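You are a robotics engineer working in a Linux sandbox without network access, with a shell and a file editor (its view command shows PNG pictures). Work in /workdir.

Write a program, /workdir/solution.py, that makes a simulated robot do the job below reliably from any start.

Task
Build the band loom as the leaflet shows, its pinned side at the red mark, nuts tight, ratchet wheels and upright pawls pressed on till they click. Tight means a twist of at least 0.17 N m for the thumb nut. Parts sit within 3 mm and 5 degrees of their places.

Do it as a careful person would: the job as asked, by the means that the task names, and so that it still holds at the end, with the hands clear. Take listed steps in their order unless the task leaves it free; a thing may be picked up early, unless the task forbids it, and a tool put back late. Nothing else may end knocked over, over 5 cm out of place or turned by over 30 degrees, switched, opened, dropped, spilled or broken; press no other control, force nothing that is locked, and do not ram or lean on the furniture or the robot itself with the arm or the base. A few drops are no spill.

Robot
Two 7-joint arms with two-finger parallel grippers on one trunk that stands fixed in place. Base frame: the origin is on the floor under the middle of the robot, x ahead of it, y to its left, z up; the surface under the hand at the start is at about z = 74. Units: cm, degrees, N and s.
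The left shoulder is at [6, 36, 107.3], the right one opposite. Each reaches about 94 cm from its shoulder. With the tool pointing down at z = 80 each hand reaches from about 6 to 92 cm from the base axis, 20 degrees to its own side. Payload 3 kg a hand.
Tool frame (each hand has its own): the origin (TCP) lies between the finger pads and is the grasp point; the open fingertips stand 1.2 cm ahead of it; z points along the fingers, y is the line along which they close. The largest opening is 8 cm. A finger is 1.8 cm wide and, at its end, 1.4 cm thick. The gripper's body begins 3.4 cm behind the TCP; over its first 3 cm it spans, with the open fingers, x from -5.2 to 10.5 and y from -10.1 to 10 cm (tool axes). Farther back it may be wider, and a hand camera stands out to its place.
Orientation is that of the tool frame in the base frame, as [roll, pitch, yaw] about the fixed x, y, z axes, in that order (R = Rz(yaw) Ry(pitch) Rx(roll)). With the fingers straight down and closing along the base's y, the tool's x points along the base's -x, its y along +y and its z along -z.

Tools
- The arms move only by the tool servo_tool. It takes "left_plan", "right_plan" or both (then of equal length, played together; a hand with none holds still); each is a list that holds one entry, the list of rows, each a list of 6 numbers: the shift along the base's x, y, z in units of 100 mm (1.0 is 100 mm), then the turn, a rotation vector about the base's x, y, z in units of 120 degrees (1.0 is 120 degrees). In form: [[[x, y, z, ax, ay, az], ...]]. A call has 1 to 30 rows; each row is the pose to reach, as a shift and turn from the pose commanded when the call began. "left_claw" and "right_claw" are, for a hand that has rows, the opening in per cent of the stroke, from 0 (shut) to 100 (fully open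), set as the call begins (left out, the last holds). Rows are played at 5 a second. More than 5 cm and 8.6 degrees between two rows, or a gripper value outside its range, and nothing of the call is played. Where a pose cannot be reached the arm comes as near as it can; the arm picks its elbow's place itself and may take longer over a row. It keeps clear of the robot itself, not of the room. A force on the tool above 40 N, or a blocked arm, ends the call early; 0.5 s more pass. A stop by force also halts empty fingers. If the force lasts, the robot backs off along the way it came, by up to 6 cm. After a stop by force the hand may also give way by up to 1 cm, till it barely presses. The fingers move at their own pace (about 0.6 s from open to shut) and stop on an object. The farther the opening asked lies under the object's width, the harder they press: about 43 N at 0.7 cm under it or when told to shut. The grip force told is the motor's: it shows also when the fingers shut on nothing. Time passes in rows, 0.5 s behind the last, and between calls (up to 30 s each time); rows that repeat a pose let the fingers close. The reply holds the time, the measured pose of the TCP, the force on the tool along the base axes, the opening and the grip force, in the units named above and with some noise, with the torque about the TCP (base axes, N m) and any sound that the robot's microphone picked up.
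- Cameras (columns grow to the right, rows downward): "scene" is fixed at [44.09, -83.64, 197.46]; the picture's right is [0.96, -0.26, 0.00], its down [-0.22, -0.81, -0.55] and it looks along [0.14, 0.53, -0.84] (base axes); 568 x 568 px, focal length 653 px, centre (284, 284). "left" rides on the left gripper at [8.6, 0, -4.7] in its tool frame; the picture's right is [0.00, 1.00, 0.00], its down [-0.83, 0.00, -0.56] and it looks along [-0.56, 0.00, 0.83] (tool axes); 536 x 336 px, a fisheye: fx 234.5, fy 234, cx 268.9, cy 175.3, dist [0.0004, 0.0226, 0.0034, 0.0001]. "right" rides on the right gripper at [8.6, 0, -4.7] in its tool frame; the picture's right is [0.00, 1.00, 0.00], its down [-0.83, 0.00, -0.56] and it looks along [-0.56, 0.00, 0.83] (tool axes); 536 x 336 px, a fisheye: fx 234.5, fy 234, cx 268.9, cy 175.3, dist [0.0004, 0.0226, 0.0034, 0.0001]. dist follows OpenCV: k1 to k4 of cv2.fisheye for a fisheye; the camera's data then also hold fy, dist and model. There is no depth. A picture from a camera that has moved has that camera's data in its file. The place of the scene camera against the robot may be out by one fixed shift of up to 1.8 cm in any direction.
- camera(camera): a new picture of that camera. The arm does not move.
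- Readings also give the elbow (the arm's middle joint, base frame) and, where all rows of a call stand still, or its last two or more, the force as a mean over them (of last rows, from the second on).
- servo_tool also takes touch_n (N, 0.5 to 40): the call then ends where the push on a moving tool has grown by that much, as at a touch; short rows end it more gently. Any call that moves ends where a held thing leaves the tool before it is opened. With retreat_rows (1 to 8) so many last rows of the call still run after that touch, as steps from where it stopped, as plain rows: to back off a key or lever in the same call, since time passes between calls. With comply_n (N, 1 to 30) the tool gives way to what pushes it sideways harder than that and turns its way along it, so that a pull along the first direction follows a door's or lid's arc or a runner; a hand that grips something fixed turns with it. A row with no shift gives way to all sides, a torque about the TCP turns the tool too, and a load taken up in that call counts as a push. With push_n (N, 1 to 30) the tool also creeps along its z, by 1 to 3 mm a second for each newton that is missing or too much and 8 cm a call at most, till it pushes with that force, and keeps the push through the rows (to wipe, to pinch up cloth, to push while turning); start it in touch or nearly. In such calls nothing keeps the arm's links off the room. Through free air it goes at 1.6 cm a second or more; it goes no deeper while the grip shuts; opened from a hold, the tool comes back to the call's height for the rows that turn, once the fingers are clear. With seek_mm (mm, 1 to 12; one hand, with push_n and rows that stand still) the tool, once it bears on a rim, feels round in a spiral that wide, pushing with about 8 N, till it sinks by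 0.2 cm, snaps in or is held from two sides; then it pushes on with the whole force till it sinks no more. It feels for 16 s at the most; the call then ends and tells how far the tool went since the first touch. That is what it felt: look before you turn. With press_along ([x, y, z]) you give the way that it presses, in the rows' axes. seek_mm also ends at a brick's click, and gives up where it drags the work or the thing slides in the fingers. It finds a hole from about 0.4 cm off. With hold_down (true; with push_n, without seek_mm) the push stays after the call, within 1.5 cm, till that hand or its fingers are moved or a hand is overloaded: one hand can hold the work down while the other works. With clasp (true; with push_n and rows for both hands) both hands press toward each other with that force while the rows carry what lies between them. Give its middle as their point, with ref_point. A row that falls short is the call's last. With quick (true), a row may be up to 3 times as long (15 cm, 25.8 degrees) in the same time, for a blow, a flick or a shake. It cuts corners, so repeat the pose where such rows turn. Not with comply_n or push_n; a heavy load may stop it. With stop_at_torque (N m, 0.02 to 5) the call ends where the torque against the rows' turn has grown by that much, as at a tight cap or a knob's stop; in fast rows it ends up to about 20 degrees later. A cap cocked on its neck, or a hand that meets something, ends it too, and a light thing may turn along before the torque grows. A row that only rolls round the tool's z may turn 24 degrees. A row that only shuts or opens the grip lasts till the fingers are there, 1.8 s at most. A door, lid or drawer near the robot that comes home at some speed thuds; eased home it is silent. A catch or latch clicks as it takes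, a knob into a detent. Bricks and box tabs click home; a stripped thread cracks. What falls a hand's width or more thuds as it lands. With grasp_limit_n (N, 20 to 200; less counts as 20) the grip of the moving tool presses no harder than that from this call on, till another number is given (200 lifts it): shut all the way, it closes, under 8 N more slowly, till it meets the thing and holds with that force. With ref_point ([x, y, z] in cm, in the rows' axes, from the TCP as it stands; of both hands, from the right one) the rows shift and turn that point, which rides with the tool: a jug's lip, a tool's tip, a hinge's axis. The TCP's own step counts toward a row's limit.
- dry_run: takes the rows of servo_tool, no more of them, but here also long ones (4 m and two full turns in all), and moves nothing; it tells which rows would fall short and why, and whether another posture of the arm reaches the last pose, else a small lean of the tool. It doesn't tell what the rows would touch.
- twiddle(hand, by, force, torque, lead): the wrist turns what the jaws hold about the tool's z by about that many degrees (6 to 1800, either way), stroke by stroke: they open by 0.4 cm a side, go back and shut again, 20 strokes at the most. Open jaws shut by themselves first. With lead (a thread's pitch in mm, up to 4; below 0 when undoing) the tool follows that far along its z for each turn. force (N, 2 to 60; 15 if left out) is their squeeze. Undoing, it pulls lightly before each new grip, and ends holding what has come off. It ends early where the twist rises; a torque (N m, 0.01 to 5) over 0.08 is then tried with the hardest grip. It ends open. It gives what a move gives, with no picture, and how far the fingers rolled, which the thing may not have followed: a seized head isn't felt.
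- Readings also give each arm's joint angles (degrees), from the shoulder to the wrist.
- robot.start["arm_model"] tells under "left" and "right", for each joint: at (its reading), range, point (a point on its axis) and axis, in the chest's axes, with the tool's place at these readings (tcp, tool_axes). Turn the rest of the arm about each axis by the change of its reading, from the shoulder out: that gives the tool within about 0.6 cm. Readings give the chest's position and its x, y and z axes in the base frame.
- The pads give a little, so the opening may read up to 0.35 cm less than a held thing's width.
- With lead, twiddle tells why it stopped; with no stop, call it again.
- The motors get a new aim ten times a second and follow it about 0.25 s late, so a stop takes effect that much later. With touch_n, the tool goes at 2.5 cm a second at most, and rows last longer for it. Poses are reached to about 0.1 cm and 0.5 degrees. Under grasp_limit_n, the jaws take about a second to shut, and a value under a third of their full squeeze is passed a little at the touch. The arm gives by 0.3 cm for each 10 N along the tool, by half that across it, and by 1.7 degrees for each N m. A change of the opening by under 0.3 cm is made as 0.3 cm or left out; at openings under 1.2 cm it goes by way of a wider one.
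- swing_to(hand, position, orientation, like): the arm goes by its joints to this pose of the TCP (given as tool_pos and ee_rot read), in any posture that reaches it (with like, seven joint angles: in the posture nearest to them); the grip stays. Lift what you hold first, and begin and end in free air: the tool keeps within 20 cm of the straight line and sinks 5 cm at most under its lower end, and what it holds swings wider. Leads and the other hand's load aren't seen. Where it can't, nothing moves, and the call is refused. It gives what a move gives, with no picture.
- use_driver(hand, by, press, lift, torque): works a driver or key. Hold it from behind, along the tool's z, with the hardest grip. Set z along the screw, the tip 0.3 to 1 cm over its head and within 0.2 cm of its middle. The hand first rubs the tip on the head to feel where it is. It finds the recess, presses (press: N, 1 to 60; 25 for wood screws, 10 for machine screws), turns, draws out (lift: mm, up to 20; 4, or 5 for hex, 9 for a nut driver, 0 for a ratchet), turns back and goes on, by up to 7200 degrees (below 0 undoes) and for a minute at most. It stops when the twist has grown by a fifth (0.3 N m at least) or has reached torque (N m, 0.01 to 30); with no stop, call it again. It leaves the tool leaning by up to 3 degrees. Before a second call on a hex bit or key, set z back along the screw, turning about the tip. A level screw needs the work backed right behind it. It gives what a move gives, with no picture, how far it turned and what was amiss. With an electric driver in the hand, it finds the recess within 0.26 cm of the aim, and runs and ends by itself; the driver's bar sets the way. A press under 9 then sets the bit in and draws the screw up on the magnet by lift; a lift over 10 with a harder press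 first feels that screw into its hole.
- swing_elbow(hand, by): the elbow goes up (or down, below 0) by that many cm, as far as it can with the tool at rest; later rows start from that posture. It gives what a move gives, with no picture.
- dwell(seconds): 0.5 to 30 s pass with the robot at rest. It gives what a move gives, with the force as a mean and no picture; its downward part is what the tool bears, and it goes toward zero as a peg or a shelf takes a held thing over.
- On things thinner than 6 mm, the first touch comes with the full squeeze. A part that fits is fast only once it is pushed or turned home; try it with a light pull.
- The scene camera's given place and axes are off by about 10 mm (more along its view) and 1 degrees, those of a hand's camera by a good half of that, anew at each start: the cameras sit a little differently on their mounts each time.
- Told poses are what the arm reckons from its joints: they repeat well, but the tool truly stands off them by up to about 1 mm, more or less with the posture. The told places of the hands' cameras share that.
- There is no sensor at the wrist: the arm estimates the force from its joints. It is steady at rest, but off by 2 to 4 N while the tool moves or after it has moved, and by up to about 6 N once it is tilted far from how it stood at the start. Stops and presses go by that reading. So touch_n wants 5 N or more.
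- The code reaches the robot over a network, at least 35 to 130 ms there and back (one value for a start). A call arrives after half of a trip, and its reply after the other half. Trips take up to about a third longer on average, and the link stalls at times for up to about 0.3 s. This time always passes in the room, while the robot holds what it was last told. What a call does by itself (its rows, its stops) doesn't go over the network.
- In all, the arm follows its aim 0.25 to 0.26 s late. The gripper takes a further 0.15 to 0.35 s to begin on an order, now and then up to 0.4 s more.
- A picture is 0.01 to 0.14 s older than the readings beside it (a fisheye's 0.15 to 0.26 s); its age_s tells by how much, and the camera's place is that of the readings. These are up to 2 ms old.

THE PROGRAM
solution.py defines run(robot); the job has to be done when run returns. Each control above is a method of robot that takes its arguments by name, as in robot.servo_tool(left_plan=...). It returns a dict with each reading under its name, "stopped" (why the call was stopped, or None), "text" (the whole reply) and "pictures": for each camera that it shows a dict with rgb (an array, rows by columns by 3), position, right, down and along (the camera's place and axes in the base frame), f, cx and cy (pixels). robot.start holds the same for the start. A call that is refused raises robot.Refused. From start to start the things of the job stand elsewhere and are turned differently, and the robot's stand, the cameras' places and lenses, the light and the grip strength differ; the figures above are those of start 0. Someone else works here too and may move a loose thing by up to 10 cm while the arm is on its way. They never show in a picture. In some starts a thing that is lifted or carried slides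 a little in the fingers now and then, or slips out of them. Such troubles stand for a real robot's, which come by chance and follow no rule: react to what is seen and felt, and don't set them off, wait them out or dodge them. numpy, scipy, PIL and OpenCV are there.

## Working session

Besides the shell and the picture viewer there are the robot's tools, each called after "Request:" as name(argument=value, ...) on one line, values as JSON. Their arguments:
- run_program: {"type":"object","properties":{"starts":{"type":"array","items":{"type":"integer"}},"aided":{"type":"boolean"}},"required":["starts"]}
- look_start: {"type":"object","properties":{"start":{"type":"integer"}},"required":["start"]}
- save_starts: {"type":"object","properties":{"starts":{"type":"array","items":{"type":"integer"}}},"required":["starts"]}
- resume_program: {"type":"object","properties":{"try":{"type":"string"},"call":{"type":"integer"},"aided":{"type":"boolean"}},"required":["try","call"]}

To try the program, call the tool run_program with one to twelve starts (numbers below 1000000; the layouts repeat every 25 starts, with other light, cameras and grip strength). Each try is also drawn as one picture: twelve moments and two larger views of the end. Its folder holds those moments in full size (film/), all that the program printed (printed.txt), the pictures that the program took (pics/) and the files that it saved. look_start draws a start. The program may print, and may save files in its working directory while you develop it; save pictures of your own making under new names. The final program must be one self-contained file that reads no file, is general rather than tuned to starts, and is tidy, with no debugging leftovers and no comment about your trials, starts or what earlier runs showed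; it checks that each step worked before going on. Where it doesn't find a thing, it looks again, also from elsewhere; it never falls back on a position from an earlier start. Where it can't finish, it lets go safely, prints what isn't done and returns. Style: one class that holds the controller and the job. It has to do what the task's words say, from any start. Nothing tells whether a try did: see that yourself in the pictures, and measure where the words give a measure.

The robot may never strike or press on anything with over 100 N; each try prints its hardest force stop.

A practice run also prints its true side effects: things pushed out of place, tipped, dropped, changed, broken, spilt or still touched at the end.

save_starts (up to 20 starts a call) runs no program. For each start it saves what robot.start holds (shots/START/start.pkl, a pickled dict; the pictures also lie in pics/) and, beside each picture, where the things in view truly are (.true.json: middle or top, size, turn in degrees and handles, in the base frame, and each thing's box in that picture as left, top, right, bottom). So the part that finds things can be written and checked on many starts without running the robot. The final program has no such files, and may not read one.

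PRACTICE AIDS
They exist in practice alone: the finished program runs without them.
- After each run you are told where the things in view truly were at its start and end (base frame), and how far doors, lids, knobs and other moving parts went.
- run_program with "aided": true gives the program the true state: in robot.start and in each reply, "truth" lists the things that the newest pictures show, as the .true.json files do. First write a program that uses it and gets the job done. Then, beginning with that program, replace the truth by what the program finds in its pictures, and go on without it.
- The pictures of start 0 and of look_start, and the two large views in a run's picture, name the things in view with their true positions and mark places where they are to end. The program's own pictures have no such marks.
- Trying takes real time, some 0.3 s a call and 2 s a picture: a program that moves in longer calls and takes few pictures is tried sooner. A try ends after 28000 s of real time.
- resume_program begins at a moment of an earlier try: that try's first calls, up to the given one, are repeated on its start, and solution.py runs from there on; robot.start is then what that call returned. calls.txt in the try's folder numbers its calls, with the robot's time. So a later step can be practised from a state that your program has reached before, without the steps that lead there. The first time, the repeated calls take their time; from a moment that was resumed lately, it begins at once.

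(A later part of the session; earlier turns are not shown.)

Request:
run_program(starts=[29,32,33,61])

```text
start 29: the program ran to its end; ended at 727 s after 381 calls; force stops 0; side effects: wr loom rail0 is still touched; picture: runs/029_start29/film.png
truly, at the start (base frame, cm): loom base middle [72.5, -10.0, 80.5], turned -90.0 degrees; pinned side panel middle [69.1, 11.2, 79.3], turned -5.0 degrees; plain side panel middle [69.6, 17.7, 79.3], turned 175.0 degrees; end board middle [67.4, 38.7, 76.9], turned -84.0 degrees; end board middle [67.9, 34.0, 76.9], turned -84.0 degrees; rigid heddle middle [68.5, 29.1, 82.2], turned -84.0 degrees; warp beam middle [68.4, -32.5, 76.9], turned -90.0 degrees; guide roller middle [69.0, -44.5, 76.9], turned -90.0 degrees; top rail middle [56.2, -9.7, 74.6], turned -88.0 degrees; cloth beam middle [68.4, -38.5, 76.9], turned -90.0 degrees; guide roller middle [69.0, -49.5, 76.9], turned -90.0 degrees; top rail middle [61.6, -10.0, 74.6], turned -90.0 degrees; ratchet wheel middle [87.3, -24.4, 75.1], turned -65.0 degrees; pawl middle [56.8, 25.1, 74.6], turned -88.0 degrees; ratchet wheel middle [83.9, -36.6, 75.1], turned 101.0 degrees; pawl middle [58.8, 36.2, 74.6], turned 178.0 degrees
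truly, at the end (base frame, cm): loom base middle [59.9, -10.9, 80.5], turned -91.0 degrees; pinned side panel middle [54.6, -10.9, 79.5], turned -91.0 degrees; plain side panel middle [64.7, -10.9, 79.5], turned 89.0 degrees; end board middle [59.8, -23.1, 78.5], turned 89.0 degrees; end board middle [60.0, 1.3, 78.5], turned 90.0 degrees; rigid heddle middle [59.9, -11.0, 83.8], turned -90.0 degrees; warp beam middle [59.4, -1.1, 83.7], turned -90.0 degrees; guide roller middle [60.0, -15.8, 83.9], turned -90.0 degrees; top rail middle [64.7, -10.3, 90.2], turned -91.0 degrees; cloth beam middle [59.3, -20.7, 83.7], turned -90.0 degrees; guide roller middle [60.0, -6.2, 83.9], turned -90.0 degrees; top rail middle [75.0, 54.1, 74.6], turned 0.0 degrees; ratchet wheel middle [87.3, -24.4, 75.1], turned -65.0 degrees; pawl middle [56.8, 25.1, 74.6], turned -88.0 degrees; ratchet wheel middle [83.9, -36.6, 75.1], turned 101.0 degrees; pawl middle [58.8, 36.2, 74.6], turned 178.0 degrees
#100 Mishap: the plain slipped from the fingers.
#298 Mishap: the rail slipped from the fingers.
#316 Mishap: the rail slipped from the fingers.
#381 Mishap: the rail did not go in.

start 32: the program ran to its end; ended at 1694 s after 858 calls; force stops 0; side effects: none; picture: runs/029_start32/film.png
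truly, at the start (base frame, cm): loom base middle [77.6, -10.9, 80.5], turned -86.0 degrees; pinned side panel middle [78.1, 12.1, 79.3], turned 7.0 degrees; plain side panel middle [77.4, 18.6, 79.3], turned -173.0 degrees; end board middle [73.1, 38.1, 76.9], turned -92.0 degrees; end board middle [72.9, 33.4, 76.9], turned -92.0 degrees; rigid heddle middle [72.7, 28.4, 82.2], turned -92.0 degrees; warp beam middle [67.0, -33.1, 76.9], turned -89.0 degrees; guide roller middle [67.7, -45.1, 76.9], turned -89.0 degrees; top rail middle [58.1, 1.2, 74.6], turned 90.0 degrees; cloth beam middle [67.0, -39.1, 76.9], turned -89.0 degrees; guide roller middle [67.8, -50.1, 76.9], turned -89.0 degrees; top rail middle [64.4, -10.9, 74.6], turned -96.0 degrees; ratchet wheel middle [80.1, -35.8, 75.1], turned 47.0 degrees; pawl middle [59.5, 33.3, 74.6], turned 14.0 degrees; ratchet wheel middle [91.1, -47.4, 75.1], turned 139.0 degrees; pawl middle [60.7, 43.6, 74.6], turned 132.0 degrees
truly, at the end (base frame, cm): loom base middle [61.4, -9.6, 80.5], turned -91.0 degrees; pinned side panel middle [56.1, -9.5, 79.5], turned -91.0 degrees; plain side panel middle [66.1, -9.6, 79.5], turned 89.0 degrees; end board middle [61.2, -21.7, 78.5], turned 89.0 degrees; end board middle [61.5, 2.6, 78.5], turned 89.0 degrees; rigid heddle middle [61.4, -9.5, 83.8], turned -91.0 degrees; warp beam middle [60.9, 0.3, 83.7], turned -91.0 degrees; guide roller middle [61.4, -14.3, 83.9], turned -91.0 degrees; top rail middle [56.6, -9.5, 85.1], turned 89.0 degrees; cloth beam middle [60.5, -19.3, 83.7], turned 90.0 degrees; guide roller middle [61.5, -4.7, 83.9], turned -90.0 degrees; top rail middle [66.1, -9.6, 85.1], turned -91.0 degrees; ratchet wheel middle [54.7, 0.4,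 83.7], turned 89.0 degrees; pawl middle [55.3, -2.7, 81.9], turned -91.0 degrees; ratchet wheel middle [54.4, -19.3, 83.7], turned 90.0 degrees; pawl middle [55.1, -16.2, 81.9], turned -91.0 degrees
#858 The loom is built.

start 33: the program ran to its end; ended at 1142 s after 583 calls; force stops 0; side effects: none; picture: runs/029_start33/film.png
truly, at the start (base frame, cm): loom base middle [75.5, -6.0, 80.5], turned -86.0 degrees; pinned side panel middle [71.0, 16.9, 79.3], turned 2.0 degrees; plain side panel middle [70.8, 23.4, 79.3], turned -178.0 degrees; end board middle [78.1, 42.6, 76.9], turned -113.0 degrees; end board middle [76.3, 38.3, 76.9], turned -113.0 degrees; rigid heddle middle [74.3, 33.7, 82.2], turned -113.0 degrees; warp beam middle [69.9, -29.4, 76.9], turned -84.0 degrees; guide roller middle [71.9, -41.3, 76.9], turned -84.0 degrees; top rail middle [54.8, -1.3, 74.6], turned -90.0 degrees; cloth beam middle [70.5, -35.4, 76.9], turned -84.0 degrees; guide roller middle [72.4, -46.2, 76.9], turned -84.0 degrees; top rail middle [64.6, -8.3, 74.6], turned -89.0 degrees; ratchet wheel middle [92.2, -27.7, 75.1], turned 146.0 degrees; pawl middle [61.1, 30.7, 74.6], turned 145.0 degrees; ratchet wheel middle [91.7, -36.5, 75.1], turned -24.0 degrees; pawl middle [62.0, 40.0, 74.6], turned -92.0 degrees
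truly, at the end (base frame, cm): loom base middle [58.0, -5.4, 80.5], turned -96.0 degrees; pinned side panel middle [52.7, -4.8, 79.6], turned -96.0 degrees; plain side panel middle [62.7, -5.8, 79.6], turned 84.0 degrees; end board middle [59.2, 6.8, 78.5], turned 84.0 degrees; end board middle [56.8, -17.5, 78.5], turned 84.0 degrees; rigid heddle middle [58.0, -5.4, 83.8], turned -96.0 degrees; warp beam middle [58.4, 4.5, 83.7], turned -96.0 degrees; guide roller middle [57.6, -10.1, 83.9], turned -96.0 degrees; top rail middle [53.2, -4.9, 85.4], turned -96.0 degrees; cloth beam middle [56.3, -15.0, 83.7], turned -95.0 degrees; guide roller middle [58.6, -0.6, 83.9], turned -95.0 degrees; top rail middle [62.7, -5.8, 85.4], turned -96.0 degrees; ratchet wheel middle [92.2, -27.7, 75.1], turned 146.0 degrees; pawl middle [61.1, 30.7, 74.6], turned 145.0 degrees; ratchet wheel middle [91.7, -36.5, 75.1], turned -24.0 degrees; thumb nut middle [51.8, -19.8, 86.9], turned -174.0 degrees
#167 Mishap: the board slipped from the fingers.
#583 Mishap: a nut came off its stud.

start 61: the program ran to its end; ended at 701 s after 359 calls; force stops 1, the hardest at 65 N; side effects: wr loom rail0 is still touched; wr loom heddle is still touched; picture: runs/029_start61/film.png
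truly, at the start (base frame, cm): loom base middle [72.8, -5.9, 80.5], turned 93.0 degrees; pinned side panel middle [72.9, 17.7, 79.3], turned 1.0 degrees; plain side panel middle [72.8, 24.2, 79.3], turned -179.0 degrees; end board middle [81.1, 41.3, 76.9], turned -114.0 degrees; end board middle [79.2, 37.0, 76.9], turned -114.0 degrees; rigid heddle middle [77.1, 32.5, 82.2], turned -114.0 degrees; warp beam middle [69.2, -26.9, 76.9], turned -89.0 degrees; guide roller middle [70.0, -38.9, 76.9], turned -89.0 degrees; top rail middle [55.6, -7.8, 74.6], turned -88.0 degrees; cloth beam middle [69.3, -32.9, 76.9], turned -89.0 degrees; guide roller middle [70.0, -43.9, 76.9], turned -89.0 degrees; top rail middle [60.4, -2.9, 74.6], turned -87.0 degrees; ratchet wheel middle [89.8, -19.7, 75.1], turned -73.0 degrees; pawl middle [62.9, 35.9, 74.6], turned -54.0 degrees; ratchet wheel middle [92.3, -37.5, 75.1], turned -48.0 degrees; pawl middle [63.2, 48.1, 74.6], turned 10.0 degrees
truly, at the end (base frame, cm): loom base middle [59.5, -4.1, 80.5], turned -90.0 degrees; pinned side panel middle [54.2, -4.1, 79.5], turned -90.0 degrees; plain side panel middle [64.2, -4.2, 79.5], turned 90.0 degrees; end board middle [59.5, 8.1, 78.5], turned 90.0 degrees; end board middle [59.4, -16.3, 78.5], turned 90.0 degrees; rigid heddle middle [59.4, -4.1, 83.8], turned -91.0 degrees; warp beam middle [58.9, 5.6, 83.7], turned -90.0 degrees; guide roller middle [59.5, -8.9, 83.9], turned -90.0 degrees; top rail middle [64.2, -4.2, 88.4], turned -90.0 degrees; cloth beam middle [58.8, -13.9, 83.7], turned -90.0 degrees; guide roller middle [59.5, 0.6, 83.9], turned -90.0 degrees; top rail middle [74.9, 59.9, 74.6], turned 0.0 degrees; ratchet wheel middle [89.8, -19.7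, 75.1], turned -73.0 degrees; pawl middle [62.9, 35.9, 74.6], turned -54.0 degrees; ratchet wheel middle [92.3, -37.5, 75.1], turned -48.0 degrees; pawl middle [63.2, 48.1, 74.6], turned 10.0 degrees
#359 Mishap: the rail did not go in.
```

```bash
cd /workdir && grep -n "== 09" runs/029_start29/log.txt; sed -n '/== 09/,$p' runs/029_start29/log.txt | cut -c1-330
```

```text
204:== 09: call 286 t=530 cpu=41
215:== 09: call 304 t=558 cpu=42
226:== 09: call 322 t=588 cpu=44
== 09: call 286 t=530 cpu=41
   step set in rail
   pick rail left at [75.0, 60.0, 75.5] z[0.0, 0.0, -1.0] cost 2.0 -> [64.7, -11.0, 84.6]
   #293 fit105 rail share 0.95 n357 step [-0.06, 0.0, 0.01, -0.01, -0.07, 0.16]
   #293 colour rail 0.81 n510
   #298 servo_tool {} stop=stopped in row 4 (left hand): the held thing left the tool; the comman l p[74.98, 60.03, 86.11] F[0.7, 0.5, -0.5] w0.00
Mishap: the rail slipped from the fingers.
   FIND AGAIN base
   #304 fit106 base share 0.80 n1033 step [-0.02, -0.03, -0.06, 0.05, -0.03, 0.02]
   #304 colour base 0.51 n825
   found base moved [-0.0, 0.0, -0.1, -0.0, -0.0, 0.0]
== 09: call 304 t=558 cpu=42
   step set in rail
   pick rail left at [75.0, 60.0, 75.5] z[0.0, 0.0, -1.0] cost 2.0 -> [64.6, -10.9, 84.5]
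   #311 fit107 rail share 0.86 n327 step [0.6, 0.26, 0.01, -0.0, -0.02, 0.38]
   #311 colour rail 0.80 n521
   #316 servo_tool {} stop=stopped in row 4 (left hand): the held thing left the tool; the comman l p[75.52, 60.3, 85.98] F[0.0, 0.5, -1.4] w0.00
Mishap: the rail slipped from the fingers.
   FIND AGAIN base
   #322 fit108 base share 0.82 n1052 step [-0.0, 0.02, -0.01, 0.02, -0.0, -0.02]
   #322 colour base 0.54 n826
   found base moved [0.0, 0.0, -0.0, -0.0, -0.0, -0.0]
== 09: call 322 t=588 cpu=44
   step set in rail
   pick rail left at [75.5, 60.3, 75.5] z[0.0, 0.0, -1.0] cost 2.0 -> [64.7, -10.9, 84.5]
   #329 fit109 rail share 0.49 n184 step [0.36, 0.25, 0.0, -0.01, -0.0, 1.04]
   FIND AGAIN rail
   #332 fit110 rail share 0.81 n83 step [-0.38, -0.2, 0.01, 0.0, -0.01, -1.02]
   #332 colour rail 0.60 n306
   found rail moved [1.6, 1.5, 0.0, 0.0, -0.0, 0.8]
   pick rail left at [77.1, 61.8, 75.5] z[0.0, 0.0, -1.0] cost 1.9 -> [64.7, -10.9, 84.5]
   #338 fit111 rail share 0.56 n264 step [0.72, 0.26, -0.01, 0.01, -0.01, 0.19]
   #338 colour rail 0.59 n521
   #346 fit112 held rail share 0.49 n48 step [0.16, 0.1, -0.05, 0.01, 0.4, 0.15]
   #346 fit113 held rail share 0.73 n72 step [-0.0, 0.09, 0.7, -0.0, -0.58, -0.19]
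   #346 fit114 held rail share 0.58 n57 step [-0.06, 0.1, 0.16, -0.01, -2.36, -0.13]
   #346 fit115 held rail share 0.71 n69 step [0.19, 0.09, 0.66, -0.0, 4.1, -0.14]
   #346 fit116 held rail share 0.80 n79 step [0.18, 0.11, 0.16, 0.0, -0.12, -0.3]
   #346 fit117 held rail share 0.78 n78 step [0.37, 0.1, 0.18, -0.01, -5.17, -0.28]
   #346 fit118 held rail share 0.70 n70 step [-0.13, 0.09, 0.11, -0.02, 4.37, -0.19]
   #346 fit119 held rail share 0.77 n76 step [0.12, 0.1, 0.74, 0.0, -0.4, -0.25]
   #346 fit120 held rail share 0.62 n60 step [-0.06, 0.11, 0.14, -0.01, -2.25, -0.16]
   #346 fit121 held rail share 0.75 n74 step [0.08, 0.1, 0.72, 0.01, 4.51, -0.22]
   #346 fit122 held rail share 0.75 n74 step [0.07, 0.1, 0.72, -0.0, -0.46, -0.25]
   #346 fit123 held rail share 0.63 n61 step [-0.14, 0.09, 0.12, -0.01, -2.79, 0.0]
   #346 fit124 held rail share 0.75 n73 step [-0.0, 0.1, 0.7, 0.0, 4.3, -0.19]
   #346 held rail [0.18, 0.11, 0.76, 0.0, -0.12, -0.3] SLID
   #346 fit125 base share 0.89 n319 step [0.13, -0.11, 0.09, 0.01, 0.0, -0.05]
   #349 fit126 held rail share 0.93 n91 step [-0.01, 0.03, 0.02, 0.0, 0.14, 0.02]
   #349 fit127 held rail share 0.93 n90 step [0.07, 0.03, 0.06, -0.01, 0.54, -0.05]
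   #349 held rail [-0.01, 0.03, 0.02, 0.0, 0.14, 0.02]
   #353 lined up in 4: miss [0.004, 0.061, 0.008, 0.154, -0.037, -0.15]
   #354 servo_tool {'touch_n': 7} stop=stopped in row 9 (left hand): the force on the tool changed by as much l p[64.4, -14.3, 88.51] F[0.3, 0.4, -0.9] w1.13
   #355 TEXT the left tool went since the first touch: [-0.06, -0.28, 0.02]
   #359 fit128 held rail share 0.78 n77 step [-0.01, -0.03, 0.02, 0.0, -0.08, -0.2]
   #359 fit129 held rail share 0.78 n77 step [-0.04, -0.02, 0.05, 0.01, 0.14, -0.22]
   #359 held rail [-0.01, -0.03, 0.02, 0.0, -0.08, -0.2]
   #359 fit130 base share 0.90 n329 step [-0.06, 0.03, 0.01, -0.02, 0.01, 0.02]
   #362 fit131 held rail share 0.94 n87 step [-0.02, 0.02, -0.01, 0.0, 0.04, 0.01]
   #362 fit132 held rail share 0.96 n87 step [-0.06, 0.03, 0.02, -0.01, 0.42, -0.06]
   #362 held rail [-0.02, 0.02, -0.01, 0.0, 0.04, 0.01]
   #365 lined up in 3: miss [0.007, 0.007, 0.02, -0.106, -0.117, -0.12]
   #366 servo_tool {'touch_n': 7} stop=stopped in row 8 (left hand): the force on the tool changed by as much l p[64.42, -14.17, 88.53] F[-0.1, 1.4, -0.2] w1.13
   #367 TEXT the left tool went since the first touch: [0.21, 0.08, 0.01]
   #371 fit133 held rail share 0.81 n79 step [-0.04, 0.01, 0.03, -0.01, 0.12, 0.19]
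   #371 fit134 held rail share 0.83 n82 step [0.08, 0.02, 0.09, 0.01, 0.67, 0.1]
   #371 held rail [-0.04, 0.01, 0.03, -0.01, 0.12, 0.19]
   #371 fit135 base share 0.90 n325 step [-0.0, 0.04, 0.01, -0.02, -0.0, 0.01]
   #374 fit136 held rail share 0.96 n85 step [0.05, -0.02, 0.03, -0.0, 0.08, -0.06]
   #374 fit137 held rail share 0.93 n81 step [-0.04, -0.02, 0.05, 0.0, 0.35, -0.1]
   #374 held rail [0.05, -0.02, 0.03, -0.0, 0.08, -0.06]
   #378 lined up in 4: miss [0.007, -0.027, -0.027, -0.104, 0.107, -0.079]
   #379 servo_tool {'touch_n': 7} stop=stopped in row 9 (left hand): the force on the tool changed by as much l p[64.46, -14.13, 88.52] F[0.7, -0.3, -0.4] w1.13
   #380 servo_tool {'seek_mm': 6, 'push_n': 8, 'press_along': [0.001554346772711994, 0.0010094376045258228, -0.9999982825194417]} stop=stopped in row 3 (left hand): it sank and bears again, or is held from l p[63.82, -13.84, 87.17] F[-0.1, -0.2, 2.6] w1.13
   #380 TEXT the left tool went since the first touch: [-0.63, 0.27, -1.35] | stopped in row 3 (left hand): it sank and bears again, or is held from two sides; the commanded pose is now the measured one
Mishap: the rail did not go in.
```

```bash
cd /workdir && sed -n '/== 09/,$p' runs/029_start61/log.txt | cut -c1-400
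```

```text
== 09: call 309 t=582 cpu=43
   step set in rail
   pick rail left at [75.0, 66.0, 75.5] z[0.0, 0.0, -1.0] cost 1.9 -> [64.5, -4.1, 84.6]
   #316 fit144 rail share 0.93 n348 step [-0.06, -0.03, -0.04, 0.01, -0.04, 0.29]
   #316 colour rail 0.78 n512
   #323 fit145 held rail share 0.86 n81 step [0.06, 0.0, -0.01, 0.0, 0.2, -0.26]
   #323 fit146 held rail share 0.83 n77 step [0.14, 0.0, 0.01, -0.0, 0.37, -0.25]
   #323 held rail [0.06, 0.0, -0.01, 0.0, 0.2, -0.26]
   #323 fit147 base share 0.96 n352 step [-0.09, 0.06, -0.0, -0.0, 0.01, 0.04]
   #326 fit148 held rail share 0.11 n10 step [0.01, -0.1, -0.09, 0.01, 0.34, 0.03]
   #326 fit149 held rail share 0.11 n10 step [-0.09, -0.0, -0.57, -0.01, 13.7, -0.07]
   #326 fit150 held rail share 0.25 n22 step [0.0, 0.06, -0.42, -0.03, 9.01, 0.34]
   #326 fit151 held rail share 0.11 n11 step [0.11, -0.03, -1.34, 0.01, 5.6, -0.01]
   #326 fit152 held rail share 0.06 n7 step [0.22, -0.02, 0.18, -0.0, 6.53, 0.14]
   #326 fit153 held rail share 0.48 n44 step [0.33, -0.01, -0.98, 0.0, 7.79, 0.19]
   #326 fit154 held rail share 0.05 n5 step [-0.28, -0.02, 0.85, 0.0, 2.98, 0.06]
   #326 fit155 held rail share 0.12 n11 step [0.15, 0.02, -0.84, -0.0, 12.86, 0.1]
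   #326 fit156 held rail share 0.12 n11 step [0.05, 0.03, -0.66, -0.02, 9.15, 0.39]
   #326 fit157 held rail share 0.11 n12 step [0.04, -0.01, -1.23, -0.0, 1.25, -0.0]
   #326 fit158 held rail share 0.13 n11 step [-0.15, 0.01, -0.44, -0.01, 14.08, 0.06]
   #326 fit159 held rail share 0.27 n24 step [-0.07, 0.08, -0.29, -0.03, 8.8, 0.23]
   #326 fit160 held rail share 0.10 n8 step [0.3, -0.04, -1.08, 0.02, 10.89, -0.09]
   #326 held rail [0.24, -0.01, -0.41, 0.01, 12.79, 0.19] SLID
   #328 servo_tool {} stop=stopped in row 3 (left hand): the force on the tool passed its limit a l p[64.19, -6.59, 88.51] F[-1.0, 1.2, 5.6] w1.44
   #330 lined up in 4: miss [0.043, 0.102, 0.648, -0.364, -0.303, -0.311]
   #331 servo_tool {'touch_n': 7} stop=stopped in row 4 (left hand): the force on the tool changed by as much l p[64.62, -6.81, 87.75] F[-0.9, -2.1, 4.7] w1.44
   #332 TEXT the left tool went since the first touch: [0.22, 0.11, 0.01] | stops so far: 1, the hardest at 65 N
   #336 fit161 held rail share 0.47 n43 step [-0.22, -0.03, -0.17, -0.0, -0.53, 0.03]
   #336 fit162 held rail share 0.97 n86 step [-0.24, 0.02, -0.36, -0.0, -0.37, 0.16]
   #336 fit163 held rail share 0.95 n85 step [0.02, 0.03, -0.41, 0.03, -5.36, 0.14]
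   #336 fit164 held rail share 0.30 n25 step [0.02, 0.03, -0.63, 0.01, 5.98, 0.19]
   #336 fit165 held rail share 0.28 n24 step [-0.54, 0.01, -1.16, 0.01, 0.35, 0.19]
   #336 fit166 held rail share 0.76 n67 step [-0.23, 0.02, -0.99, -0.02, -5.15, 0.09]
   #336 fit167 held rail share 0.48 n41 step [-0.08, -0.02, -1.2, 0.02, 5.95, -0.12]
   #336 fit168 held rail share 0.94 n83 step [-0.35, 0.02, -0.48, 0.02, -0.42, 0.16]
   #336 fit169 held rail share 0.92 n81 step [-0.1, 0.03, -0.53, 0.02, -5.34, 0.14]
   #336 fit170 held rail share 0.23 n19 step [0.07, 0.03, -0.86, 0.0, 6.49, 0.15]
   #336 fit171 held rail share 0.97 n86 step [-0.05, 0.02, -0.27, 0.01, -0.36, 0.16]
   #336 fit172 held rail share 0.80 n69 step [0.08, 0.02, -0.3, 0.01, -5.11, 0.06]
   #336 fit173 held rail share 0.32 n27 step [-0.13, 0.05, -0.41, 0.01, 5.77, 0.18]
   #336 held rail [-0.65, 0.02, -0.27, 0.01, -0.36, 0.16] SLID
   #336 fit174 base share 0.87 n65 step [0.02, 0.05, 0.0, 0.0, -0.0, 0.03]
   #339 fit175 held rail share 0.98 n87 step [-0.03, 0.0, -0.0, -0.0, 0.02, -0.01]
   #339 fit176 held rail share 0.96 n86 step [-0.23, -0.0, 0.05, 0.01, 0.05, -0.01]
   #339 held rail [-0.03, 0.0, -0.0, -0.0, 0.02, -0.01]
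   #343 lined up in 4: miss [-0.062, -0.048, -0.239, -0.03, -0.179, 0.043]
   #344 servo_tool {'touch_n': 7} stop=stopped in row 3 (left hand): the force on the tool changed by as much l p[64.57, -6.04, 88.53] F[1.4, 1.4, 4.2] w1.44
   #345 servo_tool {'seek_mm': 4, 'push_n': 8, 'press_along': [0.001997489488153361, -0.00048793653775155163, -0.9999978859746057]} stop=stopped in row 3 (left hand): it sank and bears again, or is held from l p[64.73, -6.95, 85.98] F[-0.1, -0.4, 3.7] w1.44
   #345 TEXT the left tool went since the first touch: [0.16, -0.85, -2.59] | stops so far: 1, the hardest at 65 N | stopped in row 3 (left hand): it sank and bears again, or is held from two sides; the commanded pose is now the measured one
   #349 fit177 held rail share 0.99 n87 step [0.07, 0.0, -0.01, -0.0, 0.49, -0.34]
   #349 fit178 held rail share 0.96 n83 step [0.11, 0.0, -0.01, 0.0, 0.54, -0.34]
   #349 held rail [0.07, 0.0, -0.01, -0.0, 0.49, -0.34]
   #349 fit179 base share 0.93 n69 step [-0.09, -0.33, 0.0, -0.0, 0.0, -1.31]
   #352 fit180 held rail share 0.98 n86 step [-0.03, 0.01, 0.03, -0.0, 0.09, -0.04]
   #352 fit181 held rail share 0.97 n85 step [-0.37, 0.02, 0.11, -0.0, 0.09, -0.04]
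   #352 held rail [-0.03, 0.01, 0.03, -0.0, 0.09, -0.04]
   #356 lined up in 4: miss [-0.017, 0.003, -0.266, -0.1, -0.062, 0.119]
   #357 servo_tool {'touch_n': 7} stop=stopped in row 3 (left hand): the force on the tool changed by as much l p[64.21, -6.19, 88.53] F[0.4, -0.7, 4.9] w1.44
   #358 TEXT the left tool went since the first touch: [0.48, -0.24, 0.11] | stops so far: 1, the hardest at 65 N
Mishap: the rail did not go in.
```

```bash
cd /workdir && cat mont.py; ls runs/029_start29 | grep -E "fit_(329|332|338|346|349)" | head -40; python3 - <<'E'
import cv2, numpy as np, glob
d='runs/029_start29/'
fs=[d+'fit_329_109_0.jpg',d+'fit_329_109_1.jpg',d+'fit_338_111_0.jpg',d+'fit_338_111_1.jpg',d+'fit_346_116_0.jpg',d+'fit_349_126_0.jpg']
ims=[cv2.resize(cv2.imread(f),None,fx=.75,fy=.75) for f in fs]
cv2.imwrite('v/a.png',np.vstack([np.hstack(ims[i:i+2]) for i in (0,2,4)]))
E
```

```text
import sys, cv2, numpy as np
def mont(files, out, cols=3, scale=1.0, labels=None):
    ims=[cv2.imread(f) if isinstance(f,str) else f for f in files]
    ims=[cv2.resize(i,None,fx=scale,fy=scale,interpolation=cv2.INTER_CUBIC if scale>1 else cv2.INTER_AREA) for i in ims]
    h=max(i.shape[0] for i in ims); w=max(i.shape[1] for i in ims)
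    rows=(len(ims)+cols-1)//cols
    M=np.zeros((rows*h,cols*w,3),np.uint8)
    for k,i in enumerate(ims):
        r,c=divmod(k,cols); M[r*h:r*h+i.shape[0],c*w:c*w+i.shape[1]]=i
        lab=labels[k] if labels else (files[k][-28:] if isinstance(files[k],str) else str(k))
        cv2.putText(M,lab,(c*w+3,r*h+12),0,0.4,(0,255,255),1)
    cv2.imwrite(out,M)
if __name__=='__main__':
    mont(sys.argv[4:],sys.argv[1],int(sys.argv[2]),float(sys.argv[3]))
fit_329_109.pkl
fit_329_109_0.jpg
fit_329_109_1.jpg
fit_332_110.pkl
fit_332_110_0.jpg
fit_338_111.pkl
fit_338_111_0.jpg
fit_338_111_1.jpg
fit_346_112.pkl
fit_346_112_0.jpg
fit_346_113_0.jpg
fit_346_114_0.jpg
fit_346_115_0.jpg
fit_346_116_0.jpg
fit_346_117_0.jpg
fit_346_118_0.jpg
fit_346_119_0.jpg
fit_346_120_0.jpg
fit_346_121_0.jpg
fit_346_122_0.jpg
fit_346_123_0.jpg
fit_346_124_0.jpg
fit_346_125_0.jpg
fit_349_126.pkl
fit_349_126_0.jpg
fit_349_127_0.jpg
```

View /workdir/v/a.png

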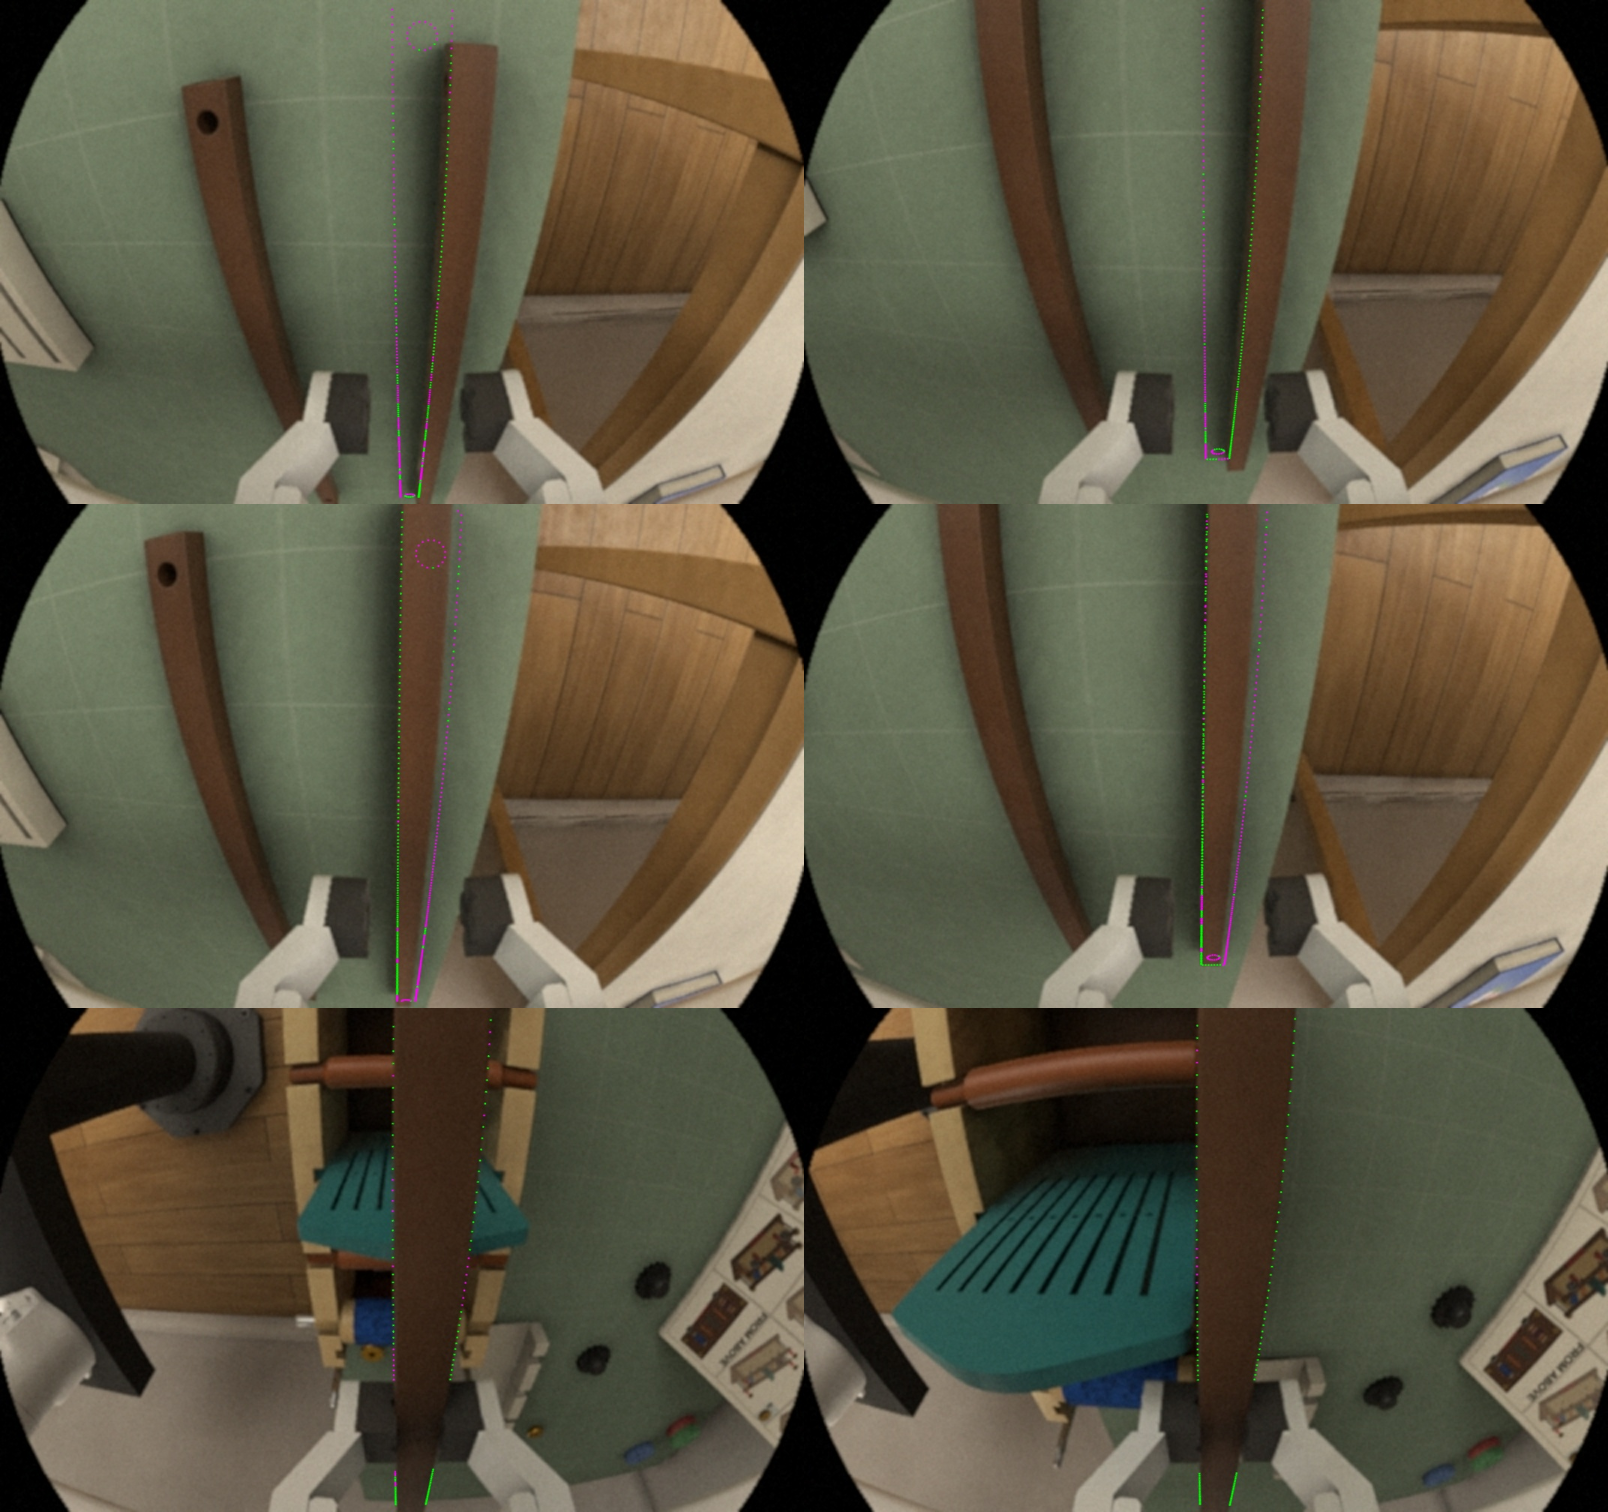

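```bash
cd /workdir && grep -B6 -A12 "left the tool" runs/029_start29/log.txt | head -30 | cut -c1-250; echo ......; grep -B6 -A22 "left the tool" runs/029_start33/log.txt | cut -c1-250; echo; grep -h "left the tool" runs/*/log.txt | cut -c1-220; grep -h "SLID" runs/02[789]*/log.txt
```

```text
   #93 misfit pinned [0.0, 0.04, 0.0, 0.27, -0.03, -0.03] share 0.98
== 01: call 93 t=171 cpu=24
   step set in plain
   pick plain left at [69.6, 17.7, 83.2] z[-0.0, -0.0, -1.0] cost 1.2 -> [64.6, -11.1, 76.1]
   #96 fit16 panel rack share 0.98 n370 step [0.04, 0.0, -0.04, -0.06, -0.0, -0.05]
   #96 colour plain 0.90 n1261
   #100 servo_tool {} stop=stopped in row 4 (left hand): the held thing left the tool; the comman l p[69.62, 17.64, 85.7] F[1.3, -1.2, -0.3] w0.00
Mishap: the plain slipped from the fingers.
   FIND AGAIN base
   #106 fit17 base share 0.83 n728 step [-0.11, 0.09, -0.11, 0.06, -0.05, 0.05]
   #106 colour base 0.64 n1722
   found base moved [0.1, 0.1, -0.1, -0.0, -0.1, 0.1]
== 01: call 106 t=193 cpu=25
   step set in plain
   pick plain left at [69.6, 17.7, 83.2] z[-0.0, -0.0, -1.0] cost 1.3 -> [64.7, -10.9, 76.0]
   #110 fit18 panel rack share 0.99 n376 step [-0.01, 0.01, -0.01, 0.12, -0.01, 0.42]
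   #110 colour plain 0.90 n1263
   #117 fit19 held plain share 0.98 n123 step [-0.02, -0.0, -0.08, -0.01, -0.09, -0.24]
   #117 fit20 held plain share 0.98 n123 step [-0.02, -0.01, -0.1, -0.01, -0.35, -0.21]
--
   #286 misfit cloth [0.04, -0.21, 0.01, -0.43, 0.08, 0.66] share 0.75
== 09: call 286 t=530 cpu=41
   step set in rail
   pick rail left at [75.0, 60.0, 75.5] z[0.0, 0.0, -1.0] cost 2.0 -> [64.7, -11.0, 84.6]
   #293 fit105 rail share 0.95 n357 step [-0.06, 0.0, 0.01, -0.01, -0.07, 0.16]
   #293 colour rail 0.81 n510
   #298 servo_tool {} stop=stopped in row 4 (left hand): the held thing left the tool; the comman l p[74.98, 60.03, 86.11] F[0.7, 0.5, -0.5] w0.00
Mishap: the rail slipped from the fingers.
   FIND AGAIN base
   #304 fit106 base share 0.80 n1033 step [-0.02, -0.03, -0.06, 0.05, -0.03, 0.02]
......
   #158 misfit board [0.05, 0.08, -0.06, 0.17, 0.24, -0.47] share 0.75
== 03: call 158 t=290 cpu=31
   step set in board
   pick board left at [74.3, 44.2, 79.0] z[0.5, -0.21, -0.84] cost 15.6 -> [78.0, -6.0, 74.0]
   #162 fit45 board rack share 0.71 n243 step [0.05, 0.05, -0.04, 0.08, -0.02, -0.23]
   #162 colour board 0.73 n110
   #167 servo_tool {} stop=stopped in row 22 (left hand): the held thing left the tool; the comma l p[77.98, -1.77, 94.53] F[0.6, -1.2, 0.6] w0.00
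   #167 TEXT heard: thud | stopped in row 22 (left hand): the held thing left the tool; the commanded pose is now the measured one
Mishap: the board slipped from the fingers.
   FIND AGAIN base
   #173 fit46 base share 0.91 n972 step [0.12, 0.01, -0.01, 0.08, -0.02, 0.01]
   #173 colour base 0.81 n1215
   found base moved [0.0, -0.1, -0.0, -0.0, -0.1, 0.0]
== 03: call 173 t=322 cpu=32
   step set in board
   pick board right at [78.0, -5.9, 78.9] z[-0.0, 0.0, -1.0] cost 1.4 -> [59.8, 7.1, 76.0]
   #176 fit47 board share 0.49 n52 step [-0.11, 0.61, -0.0, 0.01, -0.01, -0.27]
   FIND AGAIN board
   #179 fit48 board share 0.76 n58 step [0.23, -0.09, -0.01, -0.01, 0.01, 0.12]
   #179 colour board 0.83 n154
   found board moved [-0.1, 3.1, -0.0, -0.0, 0.0, -0.1]
   pick board right at [77.9, -2.8, 78.9] z[-0.0, -0.0, -1.0] cost 2.4 -> [59.8, 7.1, 76.0]
   #182 fit49 board share 0.90 n95 step [0.02, 0.13, 0.0, -0.0, 0.0, -0.13]
   #182 colour board 0.90 n154
   #189 fit50 held board share 0.76 n75 step [-0.04, 0.1, 0.02, 0.02, -0.12, -0.01]
   #189 fit51 held board share 0.79 n77 step [-0.01, 0.1, 0.11, 0.07, -1.42, -0.04]
   #189 held board [-0.04, 0.1, 0.02, 0.02, -0.12, -0.01]
   #189 fit52 base share 0.94 n908 step [-0.05, -0.03, 0.01, -0.02, -0.02, 0.04]
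   #191 lined up in 2: miss [-0.015, -0.024, -0.046, 0.092, 0.099, 0.087]
   seated board off [-0.03, 0.02, -0.05]

   #88 servo_tool {} stop=stopped in row 14 (right hand): the held thing left the tool; the comm l p[65.37, 9.97, 84.8] F[-0.2, -1.8, 0.8] w0.60 r p[46.81, -13.61, 84.94] F[-0.1, -1.1, 2.1] w0.00
   #36 servo_tool {} stop=stopped in row 5 (left hand): the held thing left the tool; the comman l p[72.05, 66.03, 77.11] F[-2.4, 0.8, 1.5] w0.00
RuntimeError: the left hand was stopped on its way: stopped in row 5 (left hand): the held thing left the tool; the commanded pose is now the measured one
   #34 servo_tool {} stop=stopped in row 4 (left hand): the held thing left the tool; the comman l p[64.36, -10.9, 77.92] F[0.8, 0.8, 0.5] w0.00
   #100 servo_tool {} stop=stopped in row 4 (left hand): the held thing left the tool; the comman l p[69.62, 17.64, 85.7] F[1.3, -1.2, -0.3] w0.00
   #298 servo_tool {} stop=stopped in row 4 (left hand): the held thing left the tool; the comman l p[74.98, 60.03, 86.11] F[0.7, 0.5, -0.5] w0.00
   #316 servo_tool {} stop=stopped in row 4 (left hand): the held thing left the tool; the comman l p[75.52, 60.3, 85.98] F[0.0, 0.5, -1.4] w0.00
   #167 servo_tool {} stop=stopped in row 22 (left hand): the held thing left the tool; the comma l p[77.98, -1.77, 94.53] F[0.6, -1.2, 0.6] w0.00
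   #167 TEXT heard: thud | stopped in row 22 (left hand): the held thing left the tool; the commanded pose is now the measured one
   #248 held warp [-0.33, 0.03, -0.0, -0.0, -0.01, 0.06] SLID
   #258 held warp [-0.31, 0.01, 0.03, -0.01, 0.1, 0.33] SLID
   #262 held warp [-0.37, 0.01, 0.38, 0.0, 0.59, 0.08] SLID
   #346 held rail [0.18, 0.11, 0.76, 0.0, -0.12, -0.3] SLID
   #190 held board [0.29, -0.02, 0.14, -0.05, 2.46, 0.06] SLID
   #199 held board [-0.01, 0.02, -0.21, -0.0, -12.56, 0.03] SLID
   #234 held heddle [0.08, 0.02, -0.2, -0.1, -4.81, 0.17] SLID
   #243 held roller [0.17, 0.09, -0.07, -0.01, 2.06, -0.08] SLID
   #289 held cloth [-0.07, 0.0, -0.06, 0.0, 7.22, 0.06] SLID
   #159 held board [-0.4, -0.02, -0.07, 0.02, -0.08, -0.08] SLID
   #167 held board [-1.13, -0.01, 0.13, -0.02, -8.71, 0.02] SLID
   #201 held board [-0.57, 0.02, 0.04, -0.11, -0.81, 0.11] SLID
   #257 held roller [0.17, -0.01, -0.09, 0.0, 2.42, 0.0] SLID
   #300 held cloth [-0.04, -0.01, -0.04, 0.02, 11.66, 0.12] SLID
   #326 held rail [0.24, -0.01, -0.41, 0.01, 12.79, 0.19] SLID
   #336 held rail [-0.65, 0.02, -0.27, 0.01, -0.36, 0.16] SLID
```

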